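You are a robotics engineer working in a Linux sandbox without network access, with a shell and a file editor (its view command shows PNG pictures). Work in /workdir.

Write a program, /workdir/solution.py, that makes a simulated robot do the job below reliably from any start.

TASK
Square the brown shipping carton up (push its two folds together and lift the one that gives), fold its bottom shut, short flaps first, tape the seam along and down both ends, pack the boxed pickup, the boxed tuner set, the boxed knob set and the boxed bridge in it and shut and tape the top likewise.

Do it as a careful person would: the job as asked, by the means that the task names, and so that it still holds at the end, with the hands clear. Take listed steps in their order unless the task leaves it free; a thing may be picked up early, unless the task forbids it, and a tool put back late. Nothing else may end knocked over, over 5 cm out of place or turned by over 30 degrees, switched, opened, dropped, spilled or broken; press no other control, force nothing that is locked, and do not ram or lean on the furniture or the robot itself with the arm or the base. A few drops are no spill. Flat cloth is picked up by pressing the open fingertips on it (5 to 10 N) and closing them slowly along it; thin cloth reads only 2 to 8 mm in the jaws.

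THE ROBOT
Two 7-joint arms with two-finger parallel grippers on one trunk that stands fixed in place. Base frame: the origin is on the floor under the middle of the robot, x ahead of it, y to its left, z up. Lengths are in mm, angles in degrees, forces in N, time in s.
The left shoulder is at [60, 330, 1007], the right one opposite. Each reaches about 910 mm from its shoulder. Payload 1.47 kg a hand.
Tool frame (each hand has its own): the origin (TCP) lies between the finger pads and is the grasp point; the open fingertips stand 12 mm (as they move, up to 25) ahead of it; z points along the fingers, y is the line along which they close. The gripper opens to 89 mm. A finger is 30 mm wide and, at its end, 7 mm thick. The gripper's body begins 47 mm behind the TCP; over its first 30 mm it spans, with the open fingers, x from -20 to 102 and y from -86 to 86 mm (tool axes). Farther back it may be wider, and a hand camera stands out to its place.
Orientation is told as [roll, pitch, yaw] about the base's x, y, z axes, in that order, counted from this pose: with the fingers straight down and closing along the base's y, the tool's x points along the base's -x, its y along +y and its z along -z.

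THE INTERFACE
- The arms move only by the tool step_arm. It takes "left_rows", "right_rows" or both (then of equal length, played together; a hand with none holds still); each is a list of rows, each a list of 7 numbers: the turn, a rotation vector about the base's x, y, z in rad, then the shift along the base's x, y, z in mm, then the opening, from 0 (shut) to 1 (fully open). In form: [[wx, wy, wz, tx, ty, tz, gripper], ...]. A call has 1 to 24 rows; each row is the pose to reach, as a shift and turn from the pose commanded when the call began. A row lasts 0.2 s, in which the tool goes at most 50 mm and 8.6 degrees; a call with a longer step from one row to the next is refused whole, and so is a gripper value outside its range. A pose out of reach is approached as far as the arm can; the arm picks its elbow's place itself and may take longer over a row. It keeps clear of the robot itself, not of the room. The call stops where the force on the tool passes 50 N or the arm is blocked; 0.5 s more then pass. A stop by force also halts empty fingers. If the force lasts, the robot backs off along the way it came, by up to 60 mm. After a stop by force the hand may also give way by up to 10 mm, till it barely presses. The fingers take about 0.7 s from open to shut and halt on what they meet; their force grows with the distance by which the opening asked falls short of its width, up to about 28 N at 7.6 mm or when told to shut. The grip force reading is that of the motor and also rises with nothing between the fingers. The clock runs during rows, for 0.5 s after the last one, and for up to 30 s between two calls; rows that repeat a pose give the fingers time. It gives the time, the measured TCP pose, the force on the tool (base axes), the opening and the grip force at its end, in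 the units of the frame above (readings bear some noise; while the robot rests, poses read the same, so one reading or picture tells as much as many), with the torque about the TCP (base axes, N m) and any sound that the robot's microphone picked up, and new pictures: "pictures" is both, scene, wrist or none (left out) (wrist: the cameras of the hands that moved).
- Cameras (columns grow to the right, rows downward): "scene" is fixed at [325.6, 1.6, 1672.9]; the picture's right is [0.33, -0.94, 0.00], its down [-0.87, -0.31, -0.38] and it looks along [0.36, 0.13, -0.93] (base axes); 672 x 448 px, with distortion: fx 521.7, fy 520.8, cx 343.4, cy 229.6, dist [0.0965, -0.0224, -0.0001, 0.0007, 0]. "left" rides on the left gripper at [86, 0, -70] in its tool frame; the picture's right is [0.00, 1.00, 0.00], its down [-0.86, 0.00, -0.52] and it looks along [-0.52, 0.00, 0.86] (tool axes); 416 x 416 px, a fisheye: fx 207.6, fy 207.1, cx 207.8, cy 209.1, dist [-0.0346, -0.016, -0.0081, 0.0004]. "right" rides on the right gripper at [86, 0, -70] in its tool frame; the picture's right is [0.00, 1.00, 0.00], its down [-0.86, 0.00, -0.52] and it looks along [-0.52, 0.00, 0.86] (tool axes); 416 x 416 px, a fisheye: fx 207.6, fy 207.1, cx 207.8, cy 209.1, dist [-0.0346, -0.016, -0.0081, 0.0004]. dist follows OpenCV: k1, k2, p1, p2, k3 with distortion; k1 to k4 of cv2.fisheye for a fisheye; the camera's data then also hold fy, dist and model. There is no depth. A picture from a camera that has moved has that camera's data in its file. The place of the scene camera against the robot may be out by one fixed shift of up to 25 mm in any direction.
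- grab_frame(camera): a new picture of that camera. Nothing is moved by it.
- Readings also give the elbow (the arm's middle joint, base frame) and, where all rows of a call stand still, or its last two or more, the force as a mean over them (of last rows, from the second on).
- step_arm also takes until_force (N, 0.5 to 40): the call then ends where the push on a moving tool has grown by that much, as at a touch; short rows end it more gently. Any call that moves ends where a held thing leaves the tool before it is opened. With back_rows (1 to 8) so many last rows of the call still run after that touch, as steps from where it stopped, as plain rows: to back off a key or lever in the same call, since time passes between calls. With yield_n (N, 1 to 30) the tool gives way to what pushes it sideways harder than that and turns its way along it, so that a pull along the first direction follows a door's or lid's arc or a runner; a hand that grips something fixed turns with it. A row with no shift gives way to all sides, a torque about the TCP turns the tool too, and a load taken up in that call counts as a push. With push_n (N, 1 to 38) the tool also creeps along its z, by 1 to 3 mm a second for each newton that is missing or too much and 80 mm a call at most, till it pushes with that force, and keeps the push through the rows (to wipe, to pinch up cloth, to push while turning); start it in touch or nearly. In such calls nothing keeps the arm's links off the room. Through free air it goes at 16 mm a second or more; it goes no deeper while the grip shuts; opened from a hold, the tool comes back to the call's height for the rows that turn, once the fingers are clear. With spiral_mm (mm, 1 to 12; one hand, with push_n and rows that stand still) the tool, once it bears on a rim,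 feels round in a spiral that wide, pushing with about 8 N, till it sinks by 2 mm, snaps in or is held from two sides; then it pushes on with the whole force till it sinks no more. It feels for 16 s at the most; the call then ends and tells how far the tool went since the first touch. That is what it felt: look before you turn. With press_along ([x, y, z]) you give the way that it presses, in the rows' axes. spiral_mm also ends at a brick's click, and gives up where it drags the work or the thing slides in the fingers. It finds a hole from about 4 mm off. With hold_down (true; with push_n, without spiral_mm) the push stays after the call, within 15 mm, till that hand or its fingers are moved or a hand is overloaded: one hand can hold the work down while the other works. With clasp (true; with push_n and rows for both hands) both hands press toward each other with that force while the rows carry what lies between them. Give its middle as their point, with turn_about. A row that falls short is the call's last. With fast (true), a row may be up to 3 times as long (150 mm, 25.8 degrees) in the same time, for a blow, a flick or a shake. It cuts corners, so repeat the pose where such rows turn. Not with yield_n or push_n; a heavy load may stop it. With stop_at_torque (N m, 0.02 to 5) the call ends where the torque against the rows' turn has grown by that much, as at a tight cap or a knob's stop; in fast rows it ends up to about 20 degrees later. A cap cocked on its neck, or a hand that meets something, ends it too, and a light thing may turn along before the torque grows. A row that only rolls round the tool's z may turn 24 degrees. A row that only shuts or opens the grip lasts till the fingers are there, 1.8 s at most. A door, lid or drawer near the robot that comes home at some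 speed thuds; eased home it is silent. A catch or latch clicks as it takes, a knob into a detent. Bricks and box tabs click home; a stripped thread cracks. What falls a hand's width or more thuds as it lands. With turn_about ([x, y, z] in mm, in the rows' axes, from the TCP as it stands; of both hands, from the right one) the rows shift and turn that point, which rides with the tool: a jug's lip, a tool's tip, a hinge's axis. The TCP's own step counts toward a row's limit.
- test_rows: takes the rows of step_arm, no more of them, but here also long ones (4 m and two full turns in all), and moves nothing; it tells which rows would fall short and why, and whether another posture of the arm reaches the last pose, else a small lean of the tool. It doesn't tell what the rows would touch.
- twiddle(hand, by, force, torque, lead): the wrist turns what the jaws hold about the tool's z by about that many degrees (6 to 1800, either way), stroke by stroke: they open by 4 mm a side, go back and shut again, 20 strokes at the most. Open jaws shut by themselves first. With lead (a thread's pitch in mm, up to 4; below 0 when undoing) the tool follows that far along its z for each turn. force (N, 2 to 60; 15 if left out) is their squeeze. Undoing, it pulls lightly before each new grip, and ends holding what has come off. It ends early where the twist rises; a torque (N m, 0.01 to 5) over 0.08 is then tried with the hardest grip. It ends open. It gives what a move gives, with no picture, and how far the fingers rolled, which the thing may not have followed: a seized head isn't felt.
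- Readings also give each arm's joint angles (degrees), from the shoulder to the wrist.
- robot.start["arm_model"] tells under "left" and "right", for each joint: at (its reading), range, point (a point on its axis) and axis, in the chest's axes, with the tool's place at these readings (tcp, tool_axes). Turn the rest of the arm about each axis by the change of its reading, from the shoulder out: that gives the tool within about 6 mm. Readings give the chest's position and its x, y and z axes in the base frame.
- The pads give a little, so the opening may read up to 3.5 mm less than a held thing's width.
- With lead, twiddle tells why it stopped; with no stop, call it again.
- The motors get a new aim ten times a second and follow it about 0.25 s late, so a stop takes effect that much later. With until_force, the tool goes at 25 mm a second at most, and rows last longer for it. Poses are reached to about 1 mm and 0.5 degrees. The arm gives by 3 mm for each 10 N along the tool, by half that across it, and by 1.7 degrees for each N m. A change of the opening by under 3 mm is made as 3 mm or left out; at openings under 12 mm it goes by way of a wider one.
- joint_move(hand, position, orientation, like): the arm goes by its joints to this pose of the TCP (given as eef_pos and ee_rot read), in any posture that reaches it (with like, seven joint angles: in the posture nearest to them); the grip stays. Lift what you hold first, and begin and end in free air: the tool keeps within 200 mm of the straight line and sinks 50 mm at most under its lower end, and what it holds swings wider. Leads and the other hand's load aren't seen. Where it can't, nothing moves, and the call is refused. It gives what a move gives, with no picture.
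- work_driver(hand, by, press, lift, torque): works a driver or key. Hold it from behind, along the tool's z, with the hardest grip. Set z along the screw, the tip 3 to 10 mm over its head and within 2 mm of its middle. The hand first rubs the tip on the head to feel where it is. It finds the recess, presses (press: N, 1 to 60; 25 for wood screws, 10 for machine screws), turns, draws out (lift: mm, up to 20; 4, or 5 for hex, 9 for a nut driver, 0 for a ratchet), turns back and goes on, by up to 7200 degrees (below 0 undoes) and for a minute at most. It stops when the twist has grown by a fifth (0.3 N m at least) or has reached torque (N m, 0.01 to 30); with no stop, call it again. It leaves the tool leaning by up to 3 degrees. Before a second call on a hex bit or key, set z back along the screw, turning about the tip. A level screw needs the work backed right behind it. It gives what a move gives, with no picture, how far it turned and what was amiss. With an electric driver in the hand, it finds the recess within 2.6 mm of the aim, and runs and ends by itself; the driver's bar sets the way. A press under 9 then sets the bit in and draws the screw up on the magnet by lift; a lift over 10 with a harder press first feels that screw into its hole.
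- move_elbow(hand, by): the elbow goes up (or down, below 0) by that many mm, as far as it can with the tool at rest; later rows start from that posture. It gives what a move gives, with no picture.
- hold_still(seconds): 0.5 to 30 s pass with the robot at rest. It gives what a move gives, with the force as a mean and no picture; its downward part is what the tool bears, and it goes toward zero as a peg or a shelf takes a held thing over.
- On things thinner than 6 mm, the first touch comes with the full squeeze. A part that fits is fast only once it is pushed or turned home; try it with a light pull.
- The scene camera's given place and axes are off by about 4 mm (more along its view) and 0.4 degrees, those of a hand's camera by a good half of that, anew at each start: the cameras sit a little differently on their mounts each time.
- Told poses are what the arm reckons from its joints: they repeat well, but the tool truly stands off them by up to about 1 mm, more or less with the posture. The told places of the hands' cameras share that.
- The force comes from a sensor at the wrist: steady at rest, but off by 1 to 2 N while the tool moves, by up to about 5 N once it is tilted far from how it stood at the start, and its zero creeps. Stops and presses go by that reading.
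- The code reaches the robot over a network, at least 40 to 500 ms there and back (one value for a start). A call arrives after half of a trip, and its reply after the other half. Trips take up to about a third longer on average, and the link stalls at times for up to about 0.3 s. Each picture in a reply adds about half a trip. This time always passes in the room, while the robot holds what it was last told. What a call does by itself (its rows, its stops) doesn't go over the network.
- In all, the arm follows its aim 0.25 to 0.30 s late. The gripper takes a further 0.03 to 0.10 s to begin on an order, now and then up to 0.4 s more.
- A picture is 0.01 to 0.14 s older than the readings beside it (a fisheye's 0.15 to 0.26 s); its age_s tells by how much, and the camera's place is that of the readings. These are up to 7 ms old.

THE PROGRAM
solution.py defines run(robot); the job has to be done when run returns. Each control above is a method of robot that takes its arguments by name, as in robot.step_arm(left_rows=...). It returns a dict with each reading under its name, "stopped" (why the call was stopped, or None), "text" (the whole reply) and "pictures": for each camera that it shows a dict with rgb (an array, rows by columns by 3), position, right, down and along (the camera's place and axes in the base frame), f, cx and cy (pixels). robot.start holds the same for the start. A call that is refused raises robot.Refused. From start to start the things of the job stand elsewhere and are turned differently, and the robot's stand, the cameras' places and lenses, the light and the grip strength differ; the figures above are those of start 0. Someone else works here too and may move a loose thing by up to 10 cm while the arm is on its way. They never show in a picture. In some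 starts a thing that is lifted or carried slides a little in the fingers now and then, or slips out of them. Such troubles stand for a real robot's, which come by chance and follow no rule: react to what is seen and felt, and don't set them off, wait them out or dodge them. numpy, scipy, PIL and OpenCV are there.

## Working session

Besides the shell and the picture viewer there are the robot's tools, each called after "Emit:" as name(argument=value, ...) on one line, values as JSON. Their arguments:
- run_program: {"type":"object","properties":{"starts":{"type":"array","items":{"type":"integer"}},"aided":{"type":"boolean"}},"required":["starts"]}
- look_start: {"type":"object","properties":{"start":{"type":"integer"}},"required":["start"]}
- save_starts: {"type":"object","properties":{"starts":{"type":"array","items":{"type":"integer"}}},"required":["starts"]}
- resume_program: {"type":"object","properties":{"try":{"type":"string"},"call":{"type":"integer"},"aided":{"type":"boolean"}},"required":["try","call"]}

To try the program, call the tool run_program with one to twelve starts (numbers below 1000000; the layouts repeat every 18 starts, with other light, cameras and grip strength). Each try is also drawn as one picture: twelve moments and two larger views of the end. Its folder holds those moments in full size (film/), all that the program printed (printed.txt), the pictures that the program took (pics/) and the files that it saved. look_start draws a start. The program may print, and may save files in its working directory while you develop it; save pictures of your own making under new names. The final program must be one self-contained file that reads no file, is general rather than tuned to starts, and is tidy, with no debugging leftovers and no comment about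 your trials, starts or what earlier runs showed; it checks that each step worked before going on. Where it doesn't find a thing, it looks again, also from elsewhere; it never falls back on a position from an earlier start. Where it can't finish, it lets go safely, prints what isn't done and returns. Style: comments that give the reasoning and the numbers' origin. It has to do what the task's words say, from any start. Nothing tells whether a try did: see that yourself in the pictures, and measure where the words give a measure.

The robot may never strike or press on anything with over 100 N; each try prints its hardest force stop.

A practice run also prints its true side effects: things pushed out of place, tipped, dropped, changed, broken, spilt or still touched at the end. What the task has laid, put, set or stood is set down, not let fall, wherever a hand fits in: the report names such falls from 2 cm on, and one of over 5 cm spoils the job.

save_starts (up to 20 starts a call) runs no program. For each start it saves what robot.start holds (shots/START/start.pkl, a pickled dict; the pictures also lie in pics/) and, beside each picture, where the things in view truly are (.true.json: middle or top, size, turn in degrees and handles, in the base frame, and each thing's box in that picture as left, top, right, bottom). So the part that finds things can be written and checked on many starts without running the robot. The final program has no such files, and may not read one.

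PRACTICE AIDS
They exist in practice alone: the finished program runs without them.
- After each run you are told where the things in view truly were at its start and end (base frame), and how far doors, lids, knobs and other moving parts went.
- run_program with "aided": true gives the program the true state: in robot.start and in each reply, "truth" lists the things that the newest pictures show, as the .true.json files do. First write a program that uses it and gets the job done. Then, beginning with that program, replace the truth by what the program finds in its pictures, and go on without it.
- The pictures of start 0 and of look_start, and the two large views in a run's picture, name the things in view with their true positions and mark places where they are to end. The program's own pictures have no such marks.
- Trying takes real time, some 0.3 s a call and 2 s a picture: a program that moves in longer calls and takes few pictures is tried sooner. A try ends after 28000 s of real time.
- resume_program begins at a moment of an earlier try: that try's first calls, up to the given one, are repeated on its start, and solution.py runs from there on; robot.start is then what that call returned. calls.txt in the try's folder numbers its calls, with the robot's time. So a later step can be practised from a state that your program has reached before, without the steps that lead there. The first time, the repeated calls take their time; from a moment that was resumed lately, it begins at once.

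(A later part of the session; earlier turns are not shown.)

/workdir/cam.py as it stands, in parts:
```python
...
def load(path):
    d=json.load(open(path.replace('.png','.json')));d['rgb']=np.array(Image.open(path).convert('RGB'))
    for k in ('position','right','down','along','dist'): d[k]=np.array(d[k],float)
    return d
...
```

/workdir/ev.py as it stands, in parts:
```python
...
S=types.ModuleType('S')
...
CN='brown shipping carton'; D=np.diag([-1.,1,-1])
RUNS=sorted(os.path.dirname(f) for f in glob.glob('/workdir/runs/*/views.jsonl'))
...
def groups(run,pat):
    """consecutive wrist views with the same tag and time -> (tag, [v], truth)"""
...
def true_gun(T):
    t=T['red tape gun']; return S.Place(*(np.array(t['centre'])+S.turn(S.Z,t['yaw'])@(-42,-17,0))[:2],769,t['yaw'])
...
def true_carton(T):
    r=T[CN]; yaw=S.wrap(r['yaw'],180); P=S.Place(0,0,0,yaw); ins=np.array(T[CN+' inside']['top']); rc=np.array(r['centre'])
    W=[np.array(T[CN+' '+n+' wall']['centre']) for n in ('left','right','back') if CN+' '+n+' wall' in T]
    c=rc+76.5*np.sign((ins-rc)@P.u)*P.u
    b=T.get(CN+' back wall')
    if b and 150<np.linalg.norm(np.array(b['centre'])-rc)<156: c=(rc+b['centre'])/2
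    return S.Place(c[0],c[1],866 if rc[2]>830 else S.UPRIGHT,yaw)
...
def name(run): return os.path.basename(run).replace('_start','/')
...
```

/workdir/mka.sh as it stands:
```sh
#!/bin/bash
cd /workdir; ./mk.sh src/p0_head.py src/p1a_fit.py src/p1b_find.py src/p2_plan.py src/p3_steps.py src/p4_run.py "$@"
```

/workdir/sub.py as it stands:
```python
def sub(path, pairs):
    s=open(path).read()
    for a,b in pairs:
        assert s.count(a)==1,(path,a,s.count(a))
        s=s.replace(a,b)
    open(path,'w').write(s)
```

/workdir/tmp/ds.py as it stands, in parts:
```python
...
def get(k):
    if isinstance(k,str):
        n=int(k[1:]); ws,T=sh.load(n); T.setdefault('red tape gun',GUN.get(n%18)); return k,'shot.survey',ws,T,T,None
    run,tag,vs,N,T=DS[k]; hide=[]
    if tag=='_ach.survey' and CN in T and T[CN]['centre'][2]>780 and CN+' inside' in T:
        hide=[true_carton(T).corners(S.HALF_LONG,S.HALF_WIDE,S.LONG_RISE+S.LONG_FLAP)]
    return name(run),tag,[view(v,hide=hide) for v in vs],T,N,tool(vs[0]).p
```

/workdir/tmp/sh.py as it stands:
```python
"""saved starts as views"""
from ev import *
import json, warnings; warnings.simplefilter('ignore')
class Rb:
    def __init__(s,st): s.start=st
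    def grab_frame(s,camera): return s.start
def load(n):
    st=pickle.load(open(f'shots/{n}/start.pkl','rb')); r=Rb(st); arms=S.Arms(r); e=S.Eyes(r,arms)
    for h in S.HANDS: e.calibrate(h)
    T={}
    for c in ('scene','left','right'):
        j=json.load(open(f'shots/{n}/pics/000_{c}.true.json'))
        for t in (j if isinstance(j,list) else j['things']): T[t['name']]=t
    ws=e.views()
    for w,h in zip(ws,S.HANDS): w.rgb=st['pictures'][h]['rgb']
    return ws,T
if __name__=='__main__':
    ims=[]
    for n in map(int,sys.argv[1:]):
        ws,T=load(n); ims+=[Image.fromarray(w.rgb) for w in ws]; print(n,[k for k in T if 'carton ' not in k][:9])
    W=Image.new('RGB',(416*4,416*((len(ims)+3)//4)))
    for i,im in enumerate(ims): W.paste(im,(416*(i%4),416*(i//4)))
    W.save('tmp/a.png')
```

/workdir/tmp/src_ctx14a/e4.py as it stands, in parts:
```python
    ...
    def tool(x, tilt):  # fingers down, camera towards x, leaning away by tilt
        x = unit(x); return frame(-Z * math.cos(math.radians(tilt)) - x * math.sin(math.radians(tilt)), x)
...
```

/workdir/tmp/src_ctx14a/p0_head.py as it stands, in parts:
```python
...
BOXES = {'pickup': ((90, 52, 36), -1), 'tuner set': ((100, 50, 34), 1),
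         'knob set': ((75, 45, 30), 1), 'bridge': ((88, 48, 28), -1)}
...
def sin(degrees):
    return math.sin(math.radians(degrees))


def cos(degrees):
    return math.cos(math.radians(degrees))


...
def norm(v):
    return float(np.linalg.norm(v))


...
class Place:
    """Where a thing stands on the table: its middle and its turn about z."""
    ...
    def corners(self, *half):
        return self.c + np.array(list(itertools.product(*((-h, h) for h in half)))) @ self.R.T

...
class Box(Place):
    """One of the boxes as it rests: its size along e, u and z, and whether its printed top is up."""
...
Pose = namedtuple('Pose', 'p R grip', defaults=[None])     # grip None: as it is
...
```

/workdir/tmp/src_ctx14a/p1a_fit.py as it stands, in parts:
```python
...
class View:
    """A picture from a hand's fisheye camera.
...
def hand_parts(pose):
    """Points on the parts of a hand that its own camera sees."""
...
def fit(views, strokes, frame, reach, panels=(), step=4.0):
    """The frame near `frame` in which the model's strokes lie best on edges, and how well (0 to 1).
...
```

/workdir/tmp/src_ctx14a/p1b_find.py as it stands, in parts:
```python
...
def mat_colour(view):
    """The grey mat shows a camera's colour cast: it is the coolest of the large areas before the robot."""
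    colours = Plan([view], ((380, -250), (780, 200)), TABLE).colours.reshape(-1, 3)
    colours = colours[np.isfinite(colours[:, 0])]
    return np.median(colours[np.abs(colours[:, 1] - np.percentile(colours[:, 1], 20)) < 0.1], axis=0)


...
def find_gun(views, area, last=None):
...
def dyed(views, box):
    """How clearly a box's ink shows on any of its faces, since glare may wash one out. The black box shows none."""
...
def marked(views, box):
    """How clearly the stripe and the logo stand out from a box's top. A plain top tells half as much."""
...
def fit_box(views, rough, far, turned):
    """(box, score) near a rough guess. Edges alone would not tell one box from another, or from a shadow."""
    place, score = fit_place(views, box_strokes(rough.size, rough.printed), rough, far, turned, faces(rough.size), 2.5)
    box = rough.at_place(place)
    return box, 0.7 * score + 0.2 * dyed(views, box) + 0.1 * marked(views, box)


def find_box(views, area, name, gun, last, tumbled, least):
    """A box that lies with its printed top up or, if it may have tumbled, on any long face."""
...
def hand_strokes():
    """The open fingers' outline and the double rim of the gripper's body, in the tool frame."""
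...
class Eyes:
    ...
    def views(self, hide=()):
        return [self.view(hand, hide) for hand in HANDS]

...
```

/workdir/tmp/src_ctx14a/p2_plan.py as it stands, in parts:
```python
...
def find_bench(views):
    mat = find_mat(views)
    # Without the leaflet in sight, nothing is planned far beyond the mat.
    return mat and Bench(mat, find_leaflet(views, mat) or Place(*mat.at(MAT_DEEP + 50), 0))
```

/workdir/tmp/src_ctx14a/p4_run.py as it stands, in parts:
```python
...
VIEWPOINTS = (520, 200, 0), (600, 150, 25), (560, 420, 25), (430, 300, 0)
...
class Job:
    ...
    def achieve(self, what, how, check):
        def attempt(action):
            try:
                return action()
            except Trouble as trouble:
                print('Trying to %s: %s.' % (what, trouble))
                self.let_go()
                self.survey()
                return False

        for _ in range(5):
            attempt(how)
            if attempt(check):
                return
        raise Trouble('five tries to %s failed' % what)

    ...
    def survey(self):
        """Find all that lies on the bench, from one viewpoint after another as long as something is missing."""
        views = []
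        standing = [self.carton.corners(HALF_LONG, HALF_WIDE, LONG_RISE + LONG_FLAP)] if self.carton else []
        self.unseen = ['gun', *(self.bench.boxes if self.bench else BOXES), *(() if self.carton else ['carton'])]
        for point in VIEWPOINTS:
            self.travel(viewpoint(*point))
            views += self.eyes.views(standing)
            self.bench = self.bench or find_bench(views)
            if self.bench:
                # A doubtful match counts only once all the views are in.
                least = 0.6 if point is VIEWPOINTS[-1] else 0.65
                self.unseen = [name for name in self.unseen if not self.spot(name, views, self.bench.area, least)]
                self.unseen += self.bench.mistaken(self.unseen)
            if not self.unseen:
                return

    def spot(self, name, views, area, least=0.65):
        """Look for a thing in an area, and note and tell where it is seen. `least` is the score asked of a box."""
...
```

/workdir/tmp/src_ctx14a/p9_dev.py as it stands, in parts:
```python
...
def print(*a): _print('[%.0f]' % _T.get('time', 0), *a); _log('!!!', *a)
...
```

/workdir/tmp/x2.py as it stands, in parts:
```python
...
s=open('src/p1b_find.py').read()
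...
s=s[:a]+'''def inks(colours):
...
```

View /workdir/tmp/a.png

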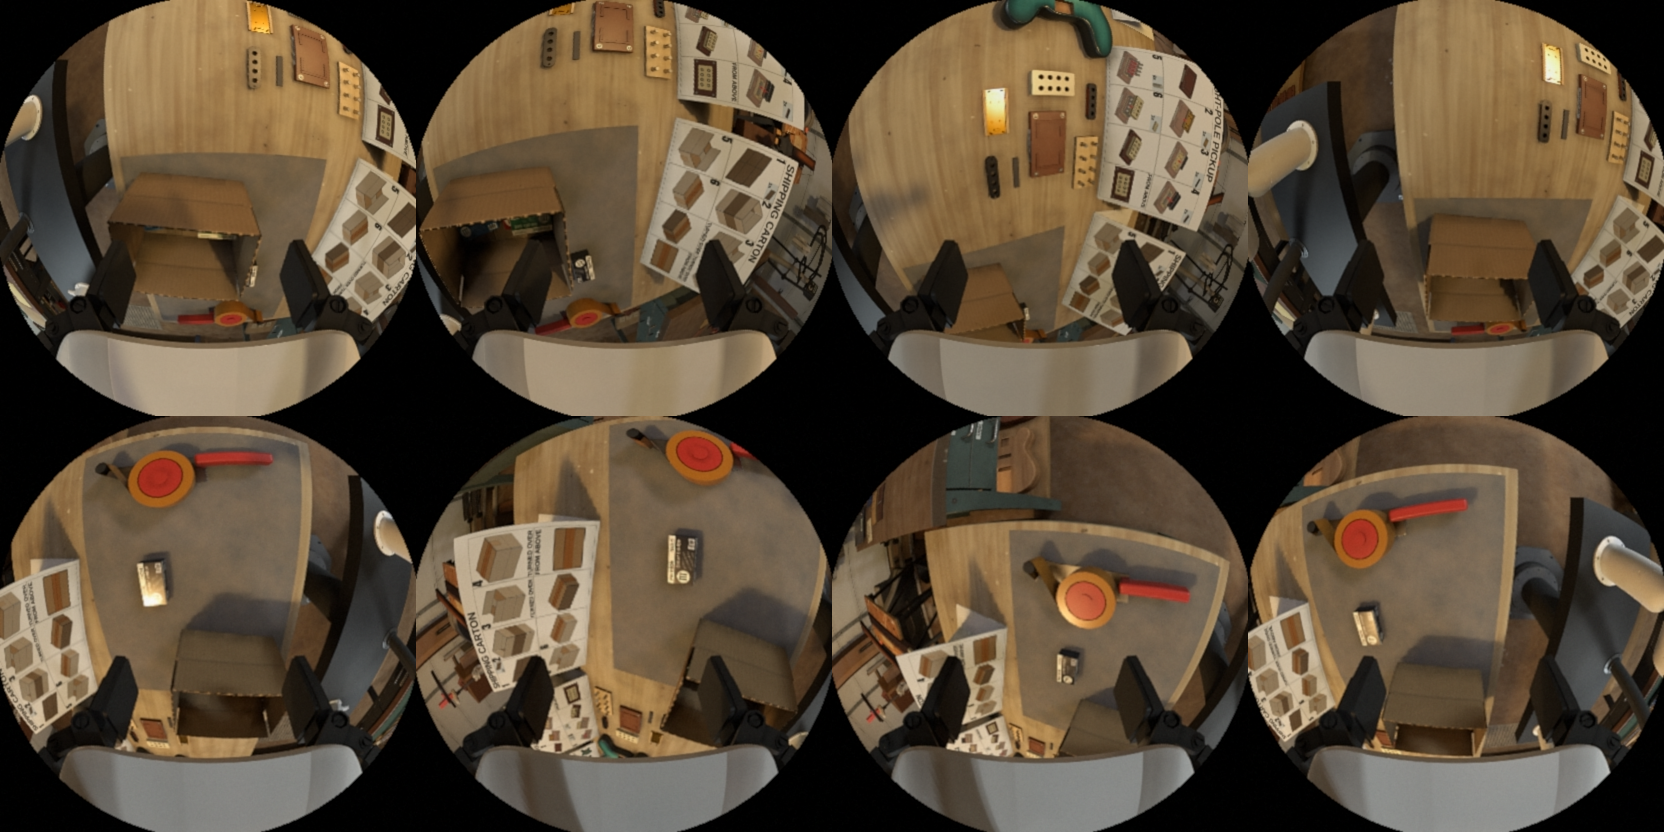

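```bash
cd /workdir && cat tmp/t70.py; echo ------; cat tmp/ds.py; echo -----; cat tmp/t66.py | head -70; cat py mk.sh; cat runs/061_start334/pics/400_right.json
```

```text
from ds import *
sc=[]; keep=S.best_of
def best(f,l):
    f=list(f); sc[:]=sorted((round(float(s),2) for _,s in f),reverse=True)[:2]; return keep(f,l)
S.best_of=best
for n in list(range(200,260))[int(sys.argv[1])::2]:
    try: _,_,ws,T,_,_=get('s%d'%n)
    except S.Trouble as e: print(n,e); continue
    L=lay.layout(n%18); T={**L,**{k:v for k,v in T.items() if v}}
    mat=S.find_mat(ws); o='%d mat %s'%(n,sc[0])
    if not mat: print(o); continue
    if 'wound copper coil' in T: c=T['wound copper coil']['centre']; o+=' %+.0f %+.0f'%(mat.c[0]-c[0]+40,mat.c[1]-c[1]+500)
    lf=S.find_leaflet(ws,mat); o+=' leaf %s %s'%(sc[0],lf and round(lf.c[0]-mat.c[0]))
    b=S.find_bench(ws); g=S.find_gun(ws,b.area); o+=' gun %s %s'%(sc[0],g and 'red tape gun' in T and err(g,true_gun(T)).round().astype(int).tolist())
    f=S.find_flat(ws,b.area); o+=' flat %s %s'%(sc,f and CN+' back wall' in T and err(f,true_flat(T)).round().astype(int).tolist())
    print(o)
------
"""all groups of views with truth: G[i]=(name,tag,views(),T,N)"""
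import sys; sys.path.insert(0,'/workdir/tmp')
from ev import *
import sh, lay, warnings; warnings.simplefilter('ignore')
DS,M,C=pickle.load(open('tmp/ds.pkl','rb')); MOUNT.update(M); CAST.update(C)
GUN={}
for run,tag,vs,N,T in DS:
    if tag=='wake.survey' and 'red tape gun' in T: GUN[int(run.split('start')[1])%18]=T['red tape gun']
def keys():
    K=[]; cnt={}
    for i,(run,tag,vs,N,T) in enumerate(DS):
        if 'red tape gun' not in T: continue
        if not [n for n in S.BOXES if 'boxed '+n in N and N['boxed '+n]['centre'][2]<760]: continue
        if 'approach' in tag and (i//2)%2: continue
        if tag=='_ach.survey':
            cnt[run]=cnt.get(run,0)+1
            if cnt[run]>3 or name(run) in('044/4','044/9'): continue
        K.append(i)
    return K+['s%d'%n for n in range(200,260)]+['s%d'%n for n in range(18)]
def get(k):
    if isinstance(k,str):
        n=int(k[1:]); ws,T=sh.load(n); T.setdefault('red tape gun',GUN.get(n%18)); return k,'shot.survey',ws,T,T,None
    run,tag,vs,N,T=DS[k]; hide=[]
    if tag=='_ach.survey' and CN in T and T[CN]['centre'][2]>780 and CN+' inside' in T:
        hide=[true_carton(T).corners(S.HALF_LONG,S.HALF_WIDE,S.LONG_RISE+S.LONG_FLAP)]
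    return name(run),tag,[view(v,hide=hide) for v in vs],T,N,tool(vs[0]).p
-----
from ev import *
import warnings, collections; warnings.simplefilter('ignore')
rows,present=pickle.load(open('tmp/rows.pkl','rb')); ramp=S.ramp
def old(r):
    d=np.nan_to_num([S.ink(c,r['n']) for c in r['tops']]).mean(axis=1); return r['edge']+0.1*d[np.abs(d).argmax()]
def inks(c,b0=.2,b1=.4):
    b,w,g=np.moveaxis(c,-1,0)
    return np.nan_to_num([ramp(-w,b0,b1),ramp(-g,.08,.2),ramp(g-.3*np.abs(w),.06,.16)])
IDX={n:i for i,n in enumerate(S.BOXES)}
def printed(r):
    v=[min(np.nanmean(s[:,0]),np.nanmean(l[:,0]))-np.nanmean(t[:,0]) for s,l,t in zip(r['stripe'],r['logo'],r['tops'])]
    v=[x for x in v if np.isfinite(x)]
    return max(v) if v else 0
def ongun(r,k=32):
    e,u=r['gun']; return -130<e<40 and abs(u)<k
def mk(b0=.2,b1=.4,lo=0,hi=.5,pen=.3,pw=.15,p0=0,p1=.4):
    def f(r):
        F=np.max([inks(c,b0,b1).mean(axis=1) for c in r['tops']+r['sides'] if len(c)],axis=0); i=IDX[r['n']]
        own=ramp(F[i],lo,hi) if i<3 else 1-ramp(F.max(),1-hi,1-lo)
        return r['edge']+0.1-pen*(1-own)-pw*(1-ramp(printed(r),p0,p1))
    return f
def report(nm,f,verbose=0,L=(.55,.42)):
    print('==',nm)
    for mode,least in zip(('survey','close'),L):
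        for n in S.BOXES:
            G=collections.defaultdict(list)
            for r in rows:
                if r['n']==n and ('survey' in r['tag'])==(mode=='survey'): G[r['i']].append((f(r),r))
            tr=[];ob=[];cl=[];mg=[];wrong=[]
            for i,c in G.items():
                t=max([s for s,r in c if r['lab']=='true'],default=None)
                o=max([(s,r['lab'],r['run'],i) for s,r in c if r['lab'] in S.BOXES],default=(0,))
                k=max([(s,r['lab'],r['run'],i) for s,r in c if r['lab'] in('clutter','off')],default=(0,))
                if t: tr.append((t,c[0][1]['run'],i)); mg.append((t-max(o[0],k[0]),c[0][1]['run'],i))
                if max(o[0],k[0])>max(least,t or 0) and mode=='survey' and (i,n) in {p[:2] for p in present}: wrong.append(max(o,k))
                ob.append(o); cl.append(k)
            tr.sort(); ob.sort(reverse=True); cl.sort(reverse=True); mg.sort()
            fm=lambda L,k=3:' '.join('%.2f'%x[0] for x in L[:k])
            miss=sum(1 for p in present if p[1]==n)-len(tr) if mode=='survey' else '-'
            print(f'{mode:6} {n:9} n{len(tr):3} miss {miss:>2} low {sum(t[0]<least for t in tr):2} [{fm(tr)}] box {sum(o[0]>least for o in ob):3} [{fm(ob)}] clut {sum(o[0]>least for o in cl):3} [{fm(cl)}] margin [{fm(mg)}] WRONG {len(wrong)}')
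            if verbose and wrong: print('      ',[(round(x[0],2),*x[1:]) for x in wrong[:6]])
if __name__=='__main__':
    report('old',old,1)
    report('new',mk(),1)
    for lab in ('true','clutter','off'):
        print(lab,np.percentile([printed(r) for r in rows if r['lab']==lab and r['edge']>.42],[0,1,3,10,25,50,75,90,99]).round(2))
#!/bin/bash
cd /workdir; PYTHONPATH=/workdir:$PYTHONPATH OMP_NUM_THREADS=1 OPENBLAS_NUM_THREADS=1 python3 "$@"
#!/bin/bash
cd /workdir; cat "$@" > solution.py; python3 -m py_compile solution.py && echo built
{"position": [569.9, -234.8, 1123.3], "right": [-0.9055, 0.0022, -0.4244], "down": [-0.218, 0.8556, 0.4696], "along": [0.3641, 0.5177, -0.7742], "f": 207.6, "cx": 207.8, "cy": 209.1, "fy": 207.1, "dist": [-0.0346, -0.016, -0.0081, 0.0004], "model": "fisheye", "age_s": 0.209}
```

```bash
cd /workdir && cat ev.py; cat tmp/t69.py; cat tmp/t68.py | head -40
```

```text
"""dev harness for the eyes"""
import sys, glob, re, time, types, pickle, os, numpy as np, cv2
from scipy.spatial.transform import Rotation as Rot
import views as VW
from PIL import Image
from montage import montage
S=types.ModuleType('S')
exec(compile(''.join(open(f).read() for f in ['src/p0_head.py','src/p1a_fit.py']+[f for f in ['src/p1b_find.py','src/p2_plan.py','src/p3_steps.py'] if os.path.exists(f)]),'S','exec'),S.__dict__)
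CN='brown shipping carton'; D=np.diag([-1.,1,-1])
RUNS=sorted(os.path.dirname(f) for f in glob.glob('/workdir/runs/*/views.jsonl'))
_c={}
def views(run):
    if run not in _c: _c[run]=VW.views(run)
    return _c[run]
def pose(v,h):
    n=v['now']; return S.Pose(np.array(n[h+'_eef_pos']),Rot.from_euler('xyz',n[h+'_ee_rot'],degrees=True).as_matrix()@D,n[h+'_grip_width']/89)
MOUNT={}; CAST={}
def tool(v):
    """tool pose from the told camera"""
    p=VW.pic(v); a=np.radians(31.2); MR=np.array([(0,1,0),(-np.cos(a),0,-np.sin(a)),(-np.sin(a),0,np.cos(a))]).T
    R=np.column_stack([p[k] for k in ('right','down','along')])@MR.T
    return S.Pose(p['position']-R@(86,0,-70),R,v['now'][v['cam']+'_grip_width']/89)
def mount(v):
    k=v['run'],v['cam']
    if k not in MOUNT:
        v0=[x for x in views('/workdir/runs/'+v['run']) if x['cam']==v['cam'] and x['tag'] in ('flat','_ach.wake','wake')][0]; P=tool(v0)
        f,sc=S.fit([S.View(VW.pic(v0))],S.hand_strokes(),P,(9,9,9,0,0,0),step=1.5); MOUNT[k]=(P.p-f.p)@P.R
    return MOUNT[k]
def cast(v):
    k=v['run'],v['cam']
    if k not in CAST:
        v0=[x for x in views('/workdir/runs/'+v['run']) if x['cam']==v['cam'] and x['tag'] in ('flat','_ach.wake','wake')][0]
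        CAST[k]=S.mat_colour(view(v0,raw=True)) if hasattr(S,'mat_colour') else 0.
    return CAST[k]
def view(v,raw=False,hide=()):
    p=VW.pic(v); h=v['cam']; o='left' if h=='right' else 'right'; P=tool(v)
    w=S.View(p,S.hand_parts(P)+[S.hand_outline(pose(v,o))]+list(hide),P.R@mount(v),0. if raw else cast(v)); w.rgb=p['rgb']; return w
def groups(run,pat):
    """consecutive wrist views with the same tag and time -> (tag, [v], truth)"""
    G=[]; T={}
    for v in views(run):
        T={**T,**v['T']}
        if v['cam']=='scene': continue
        if G and G[-1][0]==v['tag'] and G[-1][1][0]['now']['time']==v['now']['time'] and G[-1][1][-1]['cam']!=v['cam']: G[-1][1].append(v); G[-1][2]=T
        else: G.append([v['tag'],[v],T])
    return [g for g in G if re.fullmatch(pat,g[0])]
def draw(w,*sets,scale=2,mask=False):
    im=w.rgb.copy()
    if mask: im[w.hidden]=im[w.hidden]//2+np.uint8((60,0,60))
    im=cv2.resize(im,None,fx=scale,fy=scale,interpolation=cv2.INTER_CUBIC)
    for st,col in zip(sets,((0,255,0),(0,255,255),(255,0,255))):
        for p in ((w.pixels(st.reshape(-1,3))+.5)*scale-.5): cv2.circle(im,(int(round(p[0])),int(round(p[1]))),1,col,-1)
    return Image.fromarray(im)
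def true_flat(T):
    t=T[CN+' back wall']; v=-S.unit(t['axis']); c=np.array(t['centre'])+75*np.cross(S.Z,v); return S.Place(c[0],c[1],740,S.bearing(v))
def true_gun(T):
    t=T['red tape gun']; return S.Place(*(np.array(t['centre'])+S.turn(S.Z,t['yaw'])@(-42,-17,0))[:2],769,t['yaw'])
def true_box(T,n): t=T['boxed '+n]; return S.Place(*t['centre'],t['yaw'])
def true_carton(T):
    r=T[CN]; yaw=S.wrap(r['yaw'],180); P=S.Place(0,0,0,yaw); ins=np.array(T[CN+' inside']['top']); rc=np.array(r['centre'])
    W=[np.array(T[CN+' '+n+' wall']['centre']) for n in ('left','right','back') if CN+' '+n+' wall' in T]
    c=rc+76.5*np.sign((ins-rc)@P.u)*P.u
    b=T.get(CN+' back wall')
    if b and 150<np.linalg.norm(np.array(b['centre'])-rc)<156: c=(rc+b['centre'])/2
    return S.Place(c[0],c[1],866 if rc[2]>830 else S.UPRIGHT,yaw)
def err(a,b,period=360):
    d=(a.c-b.c)@b.R; return np.array([d[0],d[1],S.wrap(a.yaw-b.yaw,period)])
def name(run): return os.path.basename(run).replace('_start','/')
def show(c):
    c=np.nan_to_num(c,nan=-2); b,wa,gr=c.transpose(2,0,1); G=b+2*gr/3; Rr=b-gr/3+wa/2; B=b-gr/3-wa/2
    return Image.fromarray(np.uint8(np.clip(np.exp(np.dstack([Rr,G,B]))*110-10,0,255)))
def patch(w,p,z,half=(50,70),px=0.8):
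    U,E=np.meshgrid(np.arange(half[0],-half[0],-px),np.arange(half[1],-half[1],-px))
    return w.colour(p.c+np.dstack([E,U,0*E+z])@p.R.T)
def true_seat(v,T):
    t=T['red tape gun']; p,R=tool(v)[:2]
    C=R.T@(np.array(t['centre'])-p); H=R.T@(np.array(t['handles'][0])-p)
    d=np.degrees(np.arctan2((C-H)[2],(C-H)[0])); Rg=S.turn(S.Y,-d); return S.Pose(C-Rg@(42,C[1],0),Rg),d
def true_flaps(T,place):
    end='bottom' if place.c[2]>830 else 'top'; F={}
    for n in ('left','right','front','back'):
        t=T.get(f'{CN} {n} {end} flap')
        if t:
            d=(np.array(t['pivot'])-place.c)@place.R
            F[('far' if d[0]>0 else 'near') if abs(d[0])>abs(d[1]) else ('left' if d[1]>0 else 'right')]=t['now']
    return {k:F.get(k,np.nan) for k in S.FLAPS}
def true_Box(T,n): return S.Box(n,S.BOXES[n][0],True,true_box(T,n))
class FakeArms:
    def __init__(s,v): s.v=v; s.now={}
    def pose(s,h): return tool(s.v) if h==s.v['cam'] else pose(s.v,h)
def eyes(v):
    e=S.Eyes(None,FakeArms(v)); e.picture=lambda h: VW.pic(v); e.mount[v['cam']]=mount(v); e.cast[v['cam']]=cast(v); return e
"""packed views, tumbled surveys"""
from ds import *
if sys.argv[1]=='p':
  out=[]
  for run in [r for r in RUNS if int(r.split("/")[-1][:3]) in (46,51,53,54,55)]:
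    done=set()
    for tag,vs,T in groups(run,r'_ach\.packed'):
        N={}
        for v in vs: N.update(v['T'])
        new=[n for n in S.BOXES if 'boxed '+n in N and N['boxed '+n]['centre'][2]>761 and n not in done]
        if not new: continue
        n=new[0]; done.add(n); b=true_Box(N,n)
        v=min(vs,key=lambda v:np.linalg.norm(tool(v).p[:2]-b.c[:2])); w=[view(v)]
        box,sc=S.fit_box(w,b,15,15); d,m=S.dyed(w,box),S.marked(w,box)
        # absent: the box under it seen with this model 30 higher
        up=[k for k in S.BOXES if k not in done and S.BOXES[k][1]==S.BOXES[n][1]]
        fs=max(S.fit_box(w,S.Box(up[0],S.BOXES[up[0]][0],True,S.Place(*(b.c+32*S.Z),b.yaw+h)),15,15)[1] for h in(0,180)) if up else 0
        out.append((round(sc,2),n,name(run),round(d,2),round(m,2),round(fs,2)))
  out.sort(); print(len(out)); [print(*o) for o in out[:12]]; print('absent',sorted(o[-1] for o in out)[-6:])
else:
  for run in ('044_start4','046_start5','046_start6','051_start17','054_start107','051_start6','055_start116'):
    run='/workdir/runs/'+run; G=groups(run,r'_ach\.survey'); acc=[]; cnt=0
    for tag,vs,T in G:
        first=abs(tool(vs[0]).p[0]-520)<5
        hide=[true_carton(T).corners(S.HALF_LONG,S.HALF_WIDE,S.LONG_RISE+S.LONG_FLAP)] if CN in T and T[CN]['centre'][2]>780 else []
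        if first: acc=[]; cnt+=1
        acc+=[view(v,hide=hide) for v in vs]
        if cnt>(1 if '044' in run or '116' in run or '051_start6' in run else 4) or len(acc) not in (2,8): continue
        o=''
        for n in S.BOXES:
            keep=S.best_of; S.best_of=lambda f,l:list(f); F=S.find_box(acc,((300,-480),(900,480)),n,true_gun(T),None,True,0); S.best_of=keep
            t=T['boxed '+n]; near=lambda b:np.linalg.norm((b.c-t['centre'])[:2])<40 and t['centre'][2]<765
            a=max([f for f in F if near(f[0])],key=lambda f:f[1],default=None); b=max([f for f in F if not near(f[0])],key=lambda f:f[1],default=(S.Box(n,(1,1,1),True,S.Place(0,0,0,0)),0))
            o+=' | %s %s /%.2f%s'%(n[:4],a and '%.2f%s e%.0f t%d'%(a[1],'P' if a[0].printed else 'T',np.linalg.norm((a[0].c-t['centre'])[:2]),t['tilt']),b[1],'P' if b[0].printed else 'T')
        print(name(run),len(acc),o)
import sys; sys.path.insert(0,'tmp')
import t66, ds
from t66 import *
last=None
for r in rows:
    if r['i']!=last: last=r['i']; ws=ds.get(last)[2]
    b=S.Box(r['n'],S.BOXES[r['n']][0],True,S.Place(*r['pl']))
    r['dyed'],r['marked']=S.dyed(ws,b),S.marked(ws,b)
pickle.dump((rows,present),open('tmp/rows.pkl','wb'))
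f=lambda r:(.7*r['edge']+.2*r['dyed']+.1*r['marked'])*(not ongun(r,42))
report('src',f,1,(.65,.44))
print('true near handle',sorted((round(abs(r['gun'][1])),r['run']) for r in rows if r['lab']=='true' and -150<r['gun'][0]<60)[:5])
```

```bash
cd /workdir && cat > tmp/un.py <<'EOF'
"""views from unaided runs"""
import sys; sys.path.insert(0,'/workdir/tmp')
from ev import *
import cam, warnings; warnings.simplefilter('ignore')
a=np.radians(31.2); MR=np.array([(0,1,0),(-np.cos(a),0,-np.sin(a)),(-np.sin(a),0,np.cos(a))]).T
def tl(p,grip=1.):
    R=np.column_stack([p[k] for k in ('right','down','along')])@MR.T
    return S.Pose(p['position']-R@(86,0,-70),R,grip)
class Run:
    def __init__(s,r):
        s.d=glob.glob('/workdir/runs/%s*'%r)[0]
        s.F={int(os.path.basename(f).split('_')[0]):f for f in glob.glob(s.d+'/pics/*.png') if 'scene' not in f}
        s.F=dict(sorted(s.F.items())); s.m={}; s.c={}
        for h in S.HANDS:
            p=next(p for p in (cam.load(f) for n,f in s.F.items() if h in os.path.basename(f)) if np.linalg.norm(np.abs(tl(p).p)-(520,200,1060))<4); P=tl(p)
            f,_=S.fit([S.View(p)],S.hand_strokes(),P,(9,9,9,0,0,0),step=1.5); s.m[h]=(P.p-f.p)@P.R
            s.c[h]=S.mat_colour(S.View(p,S.hand_parts(P),P.R@s.m[h]))
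    def view(s,n,hide=(),grip=1.):
        p=cam.load(s.F[n]); h='left' if 'left' in os.path.basename(s.F[n]) else 'right'; P=tl(p,grip)
        w=S.View(p,S.hand_parts(P)+list(hide),P.R@s.m[h],s.c[h]); w.rgb=p['rgb']; w.tool=P; return w
EOF
cat > tmp/t80.py <<'EOF'
from un import *
r=Run('061_start334'); hide=[S.Place(481,49,S.UPRIGHT,-6).corners(S.HALF_LONG,S.HALF_WIDE,126)]
V=[r.view(n,hide) for n in (396,397,399,400,402,403,405,406)]
b=S.find_bench(V[:2]); gun=S.find_gun(V[:2],b.area); print(gun)
keep=S.best_of; S.best_of=lambda f,l:sorted(f,key=lambda x:-x[1])
for nm,ws in [('2',V[:2]),('4',V[:4]),('6',V[:6]),('8',V),('only2',V[2:4]),('only3',V[4:6]),('only4',V[6:])]:
    F=S.find_box(ws,b.area,'bridge',gun,None,True,0)
    print(nm,[(f,f.printed,round(float(s),2)) for f,s in F[:4]])
t=S.Box('bridge',S.BOXES['bridge'][0],True,S.Place(628,-156,754,-88))
for k in (2,4,6,8): print(k,S.fit_box(V[:k],t,10,12),S.dyed(V[:k],t),S.marked(V[:k],t))
EOF
./py tmp/t80.py
```

```text
(522, -388) turned 6
2 [((825, -223) turned -44, True, 0.48), ((337, -91) turned 68, False, 0.47), ((842, -256) turned 162, False, 0.42), ((829, -250) turned 163, False, 0.42)]
4 [((621, -154) turned -103, True, 0.56), ((610, -169) turned 119, True, 0.46), ((354, -68) turned 85, False, 0.43), ((829, -255) turned 152, False, 0.43)]
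6 [((621, -154) turned -103, True, 0.56), ((610, -169) turned 121, True, 0.47), ((870, -273) turned -88, True, 0.4), ((824, -231) turned -1, True, 0.4)]
8 [((835, -235) turned -67, True, 0.46), ((821, -230) turned 2, True, 0.4), ((818, -266) turned 103, True, 0.39), ((841, -239) turned 152, False, 0.37)]
only2 [((629, -154) turned -88, True, 0.71), ((617, -169) turned 95, False, 0.55), ((843, -254) turned 112, False, 0.51), ((614, -158) turned 92, True, 0.5)]
only3 [((629, -155) turned -88, True, 0.63), ((621, -154) turned -103, True, 0.62), ((611, -167) turned 124, True, 0.5), ((824, -259) turned -17, True, 0.45)]
only4 [((819, -231) turned -43, True, 0.5), ((797, -273) turned 104, False, 0.46), ((833, -263) turned 159, False, 0.45), ((828, -270) turned 134, False, 0.43)]
2 ((629, -154) turned -90, np.float64(0.6501175537705421)) 0.97218704 1.0
4 ((629, -154) turned -89, np.float64(0.6673386454582214)) 0.97218704 1.0
6 ((629, -154) turned -89, np.float64(0.6105422139167785)) 0.553244 1.0
8 ((629, -154) turned -88, np.float64(0.6160354971885681)) 0.553244 1.0
```

```bash
cd /workdir && for r in 059_start116 059_start128 059_start130 059_start140; do echo $r; grep -n -B3 "left the" runs/$r/moves.txt | cut -c1-170; done; cat runs/059_start1*/printed.txt
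```

```text
059_start116
114-278.3 fetch:2029 |l 622 265 812 F -0.6 -0.2 0.0 w72/0 q -6 30 14 104 -10 47 0  
115-280.2 grasp_box:1617 |l 623 265 783 F -0.2 -0.4 0.4 w72/0 q -6 33 14 105 -10 44 1  
116-281.9 grasp_box:1619 |l 623 265 784 F -0.9 -0.2 0.4 w51/17 q -6 33 14 105 -10 44 1  
117:283.5 grasp_box:1625 |l 622 266 883 F -0.2 -0.2 0.0 w45/0 q -7 24 15 101 -7 56 -1  stopped in row 5 (left hand): the held thing left the tool; the commanded p
--
179-426.0 fetch:2029 |r 695 -75 806 F -0.4 -0.5 -0.1 w65/0 q 39 58 -32 62 29 67 134  
180-427.8 grasp_box:1617 |r 696 -75 778 F -0.4 -0.6 0.2 w65/0 q 39 61 -31 62 30 65 134  
181-429.4 grasp_box:1619 |r 695 -75 778 F -0.4 -0.4 0.0 w45/16 q 39 60 -31 62 30 64 134  
182:431.5 grasp_box:1625 |r 684 -79 915 F -0.4 -0.4 -0.1 w38/0 q 40 50 -33 58 25 78 136  stopped in row 7 (right hand): the held thing left the tool; the commanded 
--
265-638.5 tape:1554 |r 678 13 1013 F 4.5 -1.4 -4.7 w22/28 q -7 42 26 88 89 66 59 rip 
266-643.9 tape:1557 |r 537 30 1037 F 0.6 -0.8 3.9 w22/28 q -12 17 32 120 101 69 18 rip, rip 
267-646.0 tape:1557 |r 483 35 1034 F 0.5 -0.7 3.5 w22/28 q -13 8 33 131 107 71 12 rip 
268:647.9 tape:1565 |l 446 67 901 F -0.4 -0.1 1.3 w89/0 q -38 -22 68 147 100 35 72  stopped in row 3 (left hand): the held thing left the tool; the commanded p
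--
280-670.2 tape:1584 |r 290 53 958 F -6.1 -0.8 -4.3 w22/28 q -4 -11 42 163 132 78 -17 snap 
281-671.6 lift_off:1494 |r 275 55 958 F -0.4 -1.0 -4.2 w22/28 q -1 -14 43 165 135 78 -17  
282-674.9 lift_off:1500 |r 420 -116 951 F -0.4 -0.8 -4.5 w22/28 q -19 7 14 148 90 89 -19  
283:676.0 tape:1590 |l 557 88 932 F 0.2 -0.1 0.9 w53/0 q -33 22 55 112 15 49 94  stopped in row 3 (left hand): the held thing left the tool; the commanded p
059_start128
14-51.0 square_up:1243 |l 439 28 763 F -5.4 33.6 12.9 w64/4 q 33 24 6 123 -6 36 137 |r 460 -360 767 F 0.9 -35.6 0.6 w62/0 q 6 10 -10 144 1 26 83  
15-54.3 square_up:1248 |l 439 28 785 F -3.2 32.7 1.7 w62/0 q 33 21 6 123 -6 39 137 |r 461 -355 795 F 0.6 -30.8 4.6 w62/0 q 7 6 -10 143 -0 31 84  
16-55.8 square_up:1254 |l 439 25 797 F -1.4 24.6 2.4 w62/0 q 33 19 7 123 -5 40 136 |r 461 -354 805 F 0.4 -23.6 4.5 w62/0 q 6 4 -10 143 -0 33 84  
17:58.3 square_up:1255 |l 436 30 904 F -0.2 2.6 0.2 w62/0 q 27 2 9 128 13 43 120 |r 454 -252 869 F -0.1 -2.5 -0.3 w62/0 q 11 -5 -5 140 16 45 81  stopped in row 10 (left h
--
128-332.5 fetch:2029 |l 692 141 810 F -0.1 -0.4 0.2 w70/0 q 20 48 -4 73 4 60 66  
129-334.3 grasp_box:1617 |l 693 141 782 F 0.4 -0.4 0.3 w70/0 q 20 50 -4 74 4 56 66  
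130-336.1 grasp_box:1619 |l 693 141 782 F -0.8 -0.3 0.6 w49/16 q 20 50 -4 74 4 56 66  
131:338.4 grasp_box:1625 |l 694 141 929 F 0.2 -0.2 0.4 w43/0 q 20 42 -5 63 3 75 66  stopped in row 7 (left hand): the held thing left the tool; the commanded p
059_start130
79-209.6 tape:1548 |r 702 21 1042 F 0.9 0.0 -4.4 w22/28 q -5 44 25 81 88 66 67  
80-212.2 tape:1552 |r 682 22 1045 F 5.9 -0.3 -4.0 w22/28 q -6 39 25 87 90 65 64 rip 
81-214.2 tape:1554 |r 675 23 1088 F 4.8 -0.4 -4.4 w22/28 q -6 34 26 87 89 64 67 rip 
82:219.8 tape:1557 |r 541 41 1113 F 1.2 -0.3 -0.6 w22/28 q -10 10 30 116 102 68 29 rip, rip stopped in row 23 (left hand): the held thing left the tool; the commanded 
--
95-247.2 tape:1584 |r 286 64 1032 F -5.3 0.4 -3.6 w22/28 q 2 -30 40 162 134 74 2 snap 
96-248.6 lift_off:1494 |r 271 65 1033 F 0.7 0.1 -4.4 w22/28 q 6 -34 40 164 137 72 2  
97-252.5 lift_off:1500 |r 416 -106 953 F 0.7 0.2 -4.4 w22/28 q -14 5 10 149 92 88 -19  
98:253.8 tape:1590 |l 554 102 1010 F 0.1 0.1 0.2 w54/0 q 2 9 13 104 30 66 86  stopped in row 3 (left hand): the held thing left the tool; the commanded p
--
190-492.2 grasp_box:1617 |r 653 -229 776 F 0.6 -0.2 -0.2 w68/0 q -0 39 12 95 -10 47 -151  
191-493.5 grasp_box:1619 |r 653 -230 776 F -0.1 -0.1 -0.5 w48/14 q -0 39 12 95 -10 47 -151  
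192-496.3 grasp_box:1625 |r 653 -229 1000 F 0.5 -0.4 -2.3 w48/14 q -2 26 15 77 -7 77 -154  
193:499.6 stow:2044 |r 565 -100 1001 F 0.4 -0.3 -0.2 w42/0 q 15 16 11 92 -3 73 -58 thud stopped in row 14 (right hand): the held thing left the tool; the commanded
--
262-684.5 tape:1584 |r 284 54 957 F -3.8 0.3 -5.3 w22/28 q 3 -9 34 163 129 78 -18 snap 
263-685.8 lift_off:1494 |r 268 56 959 F 0.5 0.3 -4.6 w22/28 q 6 -12 35 165 133 78 -19  
264-689.3 lift_off:1500 |r 419 -112 953 F 0.4 0.7 -4.4 w22/27 q -14 7 10 147 89 90 -19  
265:690.4 tape:1590 |l 551 97 930 F -0.3 0.4 0.5 w53/0 q 3 13 14 112 33 54 82  stopped in row 3 (left hand): the held thing left the tool; the commanded p
059_start140
28-73.0 quarter_turn:1194 |l 504 235 857 F 1.4 6.3 -1.3 w62/0 q 8 2 -7 142 72 39 18 |r 486 29 848 F -0.6 -5.2 2.9 w62/1 q -19 28 56 127 124 16 -14  
29-77.9 quarter_turn:1198 |l 470 202 882 F 0.9 8.1 -1.0 w62/1 q 3 46 -5 80 34 118 101 |r 449 -2 881 F 0.2 -8.2 1.2 w62/1 q -18 49 45 96 30 80 129  
30-79.3 quarter_turn:1200 |l 470 201 869 F 0.0 8.9 4.6 w63/3 q 2 48 -5 80 34 117 100 |r 449 -2 868 F -0.3 -9.9 5.2 w63/3 q -18 51 45 96 29 79 128  
31:80.4 quarter_turn:1202 |l 471 212 867 F -0.1 0.1 -0.3 w62/0 q 2 48 -5 80 34 117 99 |r 446 -14 866 F 0.9 -0.3 1.3 w62/0 q -20 50 45 98 29 79 127  stopped in row 3 (left
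--
114-288.5 fetch:2029 |l 721 258 811 F 0.6 0.2 0.2 w72/0 q 5 48 2 72 -2 60 -11  
115-290.4 grasp_box:1617 |l 722 258 784 F 0.4 0.3 0.0 w72/0 q 5 51 2 72 -2 57 -11  
116-292.3 grasp_box:1619 |l 721 258 783 F -0.4 0.4 0.3 w52/14 q 5 51 2 72 -2 57 -11  
117:294.3 grasp_box:1625 |l 719 258 922 F 0.2 0.6 -0.2 w45/0 q 5 42 2 64 -2 74 -11  stopped in row 7 (left hand): the held thing left the tool; the commanded p
--
267-682.5 tape:1584 |r 239 124 958 F -2.6 1.3 -1.6 w22/22 q 21 -6 36 158 151 68 -25 snap 
268-684.0 lift_off:1494 |r 224 125 958 F 1.5 1.1 -1.1 w22/23 q 23 -8 38 160 155 68 -27  
269-687.2 lift_off:1500 |r 370 -46 954 F 1.4 0.7 -1.0 w22/23 q 4 -2 5 157 104 84 -21  
270:688.3 tape:1590 |l 508 156 931 F 0.0 0.4 -1.4 w53/0 q -16 4 26 123 35 57 73  stopped in row 3 (left hand): the held thing left the tool; the commanded p
[277] Trying to pack the pickup: the pickup left the left hand.
[424] Trying to pack the knob set: the knob set left the right hand.
[365] Trying to pack the tuner set: the tuner set is no longer where it was.
[331] Trying to pack the tuner set: the tuner set left the left hand.
[340] Trying to pack the tuner set: the tuner set is no longer where it was.
[509] Trying to pack the bridge: the bridge left the right hand.
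[287] Trying to pack the pickup: the pickup left the left hand.
[362] Trying to pack the tuner set: the tuner set is no longer where it was.
```

View /workdir/runs/061_start335/film.png

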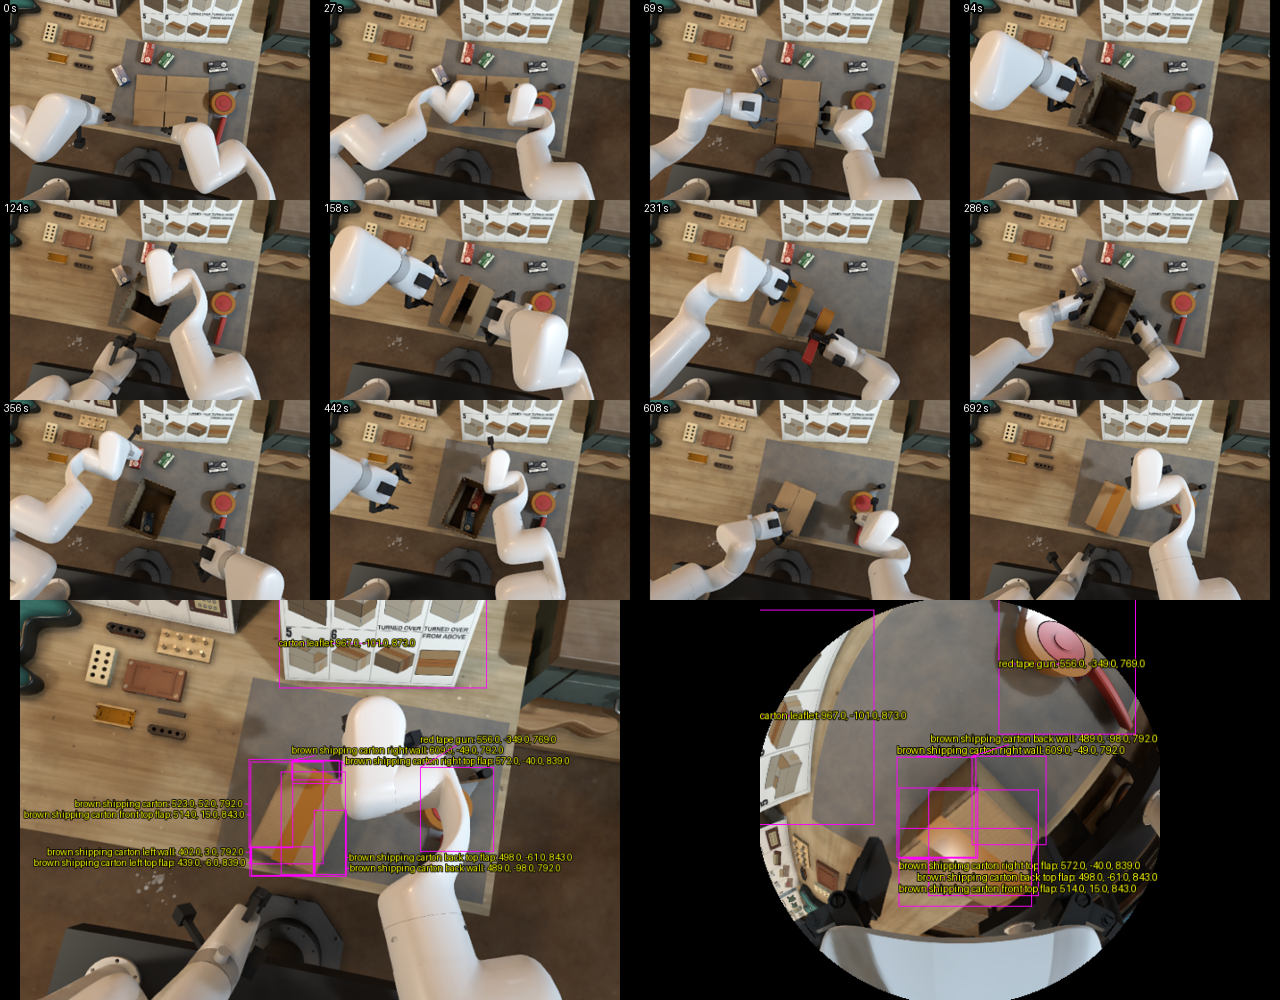

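```bash
cd /workdir && cat > tmp/t81.py <<'EOF'
"""pair-only scores at the later viewpoints"""
from ds import *
keep=S.best_of; out=[]
runs=[r for r in RUNS if int(r.split('/')[-1][:3])>=44][int(sys.argv[1])::2]
for run in runs:
    try: G=groups(run,r'.*survey')
    except Exception as e: continue
    cnt=0; bench=None
    for tag,vs,T in G:
        if len(vs)<2: continue
        p=tool(vs[0]).p; k=int(np.argmin([np.hypot(p[0]-x,abs(p[1])-y) for x,y in ((520,200),(600,150),(560,420),(430,300))]))
        if bench is None:
            bench=S.find_bench([view(v) for v in vs])
        if k==0 or not bench or 'red tape gun' not in T: continue
        cnt+=1
        if cnt>6: break
        hide=[true_carton(T).corners(S.HALF_LONG,S.HALF_WIDE,S.LONG_RISE+S.LONG_FLAP)] if CN in T and T[CN]['centre'][2]>780 and CN+' inside' in T else []
        ws=[view(v,hide=hide) for v in vs]
        for n in S.BOXES:
            t=T.get('boxed '+n)
            if not t: continue
            S.best_of=lambda f,l:list(f); F=S.find_box(ws,bench.area,n,true_gun(T),None,True,0); S.best_of=keep
            near=lambda b:np.linalg.norm((b.c-t['centre'])[:2])<35 and t['centre'][2]<765
            a=max([f for f in F if near(f[0])],key=lambda f:f[1],default=None); b=max([f for f in F if not near(f[0])],key=lambda f:f[1],default=None)
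            out.append((name(run),k,n,a and round(float(a[1]),2),a and round(np.linalg.norm((a[0].c-t['centre'])[:2])),b and round(float(b[1]),2),b and b[0].printed,b and b[0].c[:2].round().tolist(),
                        b and [m for m in S.BOXES if 'boxed '+m in T and np.linalg.norm((b[0].c-T['boxed '+m]['centre'])[:2])<40]))
pickle.dump(out,open('tmp/t81_%s.pkl'%sys.argv[1],'wb'))
EOF
(timeout 560 ./py tmp/t81.py 0 & timeout 560 ./py tmp/t81.py 1; wait); ./py - <<'EOF'
import pickle,numpy as np
o=sum((pickle.load(open('tmp/t81_%d.pkl'%k,'rb')) for k in (0,1)),[])
print(len(o))
for k in (1,2,3):
    r=[x for x in o if x[1]==k]; print('vp',k,len(r),'true>.65',sum((x[3] or 0)>.65 for x in r),'false>.6',sum((x[5] or 0)>.6 for x in r),'false>.65',sum((x[5] or 0)>.65 for x in r))
for x in sorted(o,key=lambda x:-(x[5] or 0))[:22]: print(x)
EOF
```

```text
92
vp 1 44 true>.65 31 false>.6 0 false>.65 0
vp 2 12 true>.65 6 false>.6 0 false>.65 0
vp 3 36 true>.65 28 false>.6 5 false>.65 0
('044/4', 3, 'bridge', 0.73, 2, 0.64, False, [758.0, -489.0], [])
('044/9', 3, 'knob set', 0.75, 5, 0.63, True, [696.0, -139.0], [])
('044/9', 3, 'knob set', 0.74, 4, 0.63, True, [695.0, -142.0], [])
('044/9', 3, 'knob set', 0.74, 6, 0.62, True, [694.0, -144.0], [])
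('044/4', 3, 'bridge', 0.74, 2, 0.61, True, [769.0, -486.0], [])
('051/6', 2, 'knob set', 0.7, 11, 0.6, True, [537.0, 181.0], [])
('051/8', 1, 'knob set', 0.71, 2, 0.6, True, [796.0, -42.0], [])
('044/9', 1, 'knob set', 0.7, 2, 0.58, True, [693.0, -144.0], [])
('051/6', 2, 'knob set', 0.68, 9, 0.58, True, [535.0, 182.0], [])
('051/6', 2, 'bridge', None, None, 0.58, False, [326.0, -360.0], [])
('044/4', 1, 'bridge', 0.74, 2, 0.58, True, [651.0, -192.0], [])
('051/6', 3, 'bridge', None, None, 0.57, True, [745.0, 135.0], [])
('051/6', 3, 'bridge', None, None, 0.57, True, [745.0, 135.0], [])
('044/4', 1, 'bridge', 0.73, 1, 0.57, True, [651.0, -197.0], [])
('044/4', 1, 'bridge', 0.74, 2, 0.57, True, [651.0, -195.0], [])
('044/4', 3, 'tuner set', 0.73, 4, 0.56, False, [752.0, -111.0], [])
('044/4', 3, 'tuner set', 0.74, 5, 0.56, False, [752.0, -112.0], [])
('044/4', 3, 'tuner set', 0.73, 5, 0.56, False, [751.0, -111.0], [])
('044/9', 1, 'bridge', 0.68, 2, 0.55, True, [677.0, -160.0], [])
('044/9', 1, 'bridge', 0.68, 2, 0.55, True, [676.0, -156.0], [])
('051/6', 1, 'knob set', 0.7, 2, 0.55, True, [511.0, 104.0], ['knob set'])
('051/6', 3, 'pickup', None, None, 0.55, True, [784.0, 84.0], [])
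```

```bash
cd /workdir && ./py - <<'EOF'
from sub import sub
sub('src/p4_run.py',[("""                # A doubtful match counts only once all the views are in.
                least = 0.6 if point is VIEWPOINTS[-1] else 0.65
                self.unseen = [name for name in self.unseen if not self.spot(name, views, self.bench.area, least)]
""","""                # Glare in one view spoils its blend with the others, so the newest two are also tried alone.
                # A doubtful match counts only once all the views are in.
                for some, least in ((views[-2:], 0.65), (views, 0.6 if point is VIEWPOINTS[-1] else 0.65)):
                    self.unseen = [name for name in self.unseen if not self.spot(name, some, self.bench.area, least)]
"""),
("""        for _ in range(5):
            attempt(how)""","""        for _ in range(8):
            attempt(how)"""),("five tries to","eight tries to")])
EOF
./mka.sh src/p9_dev.py
```

```text
built
```

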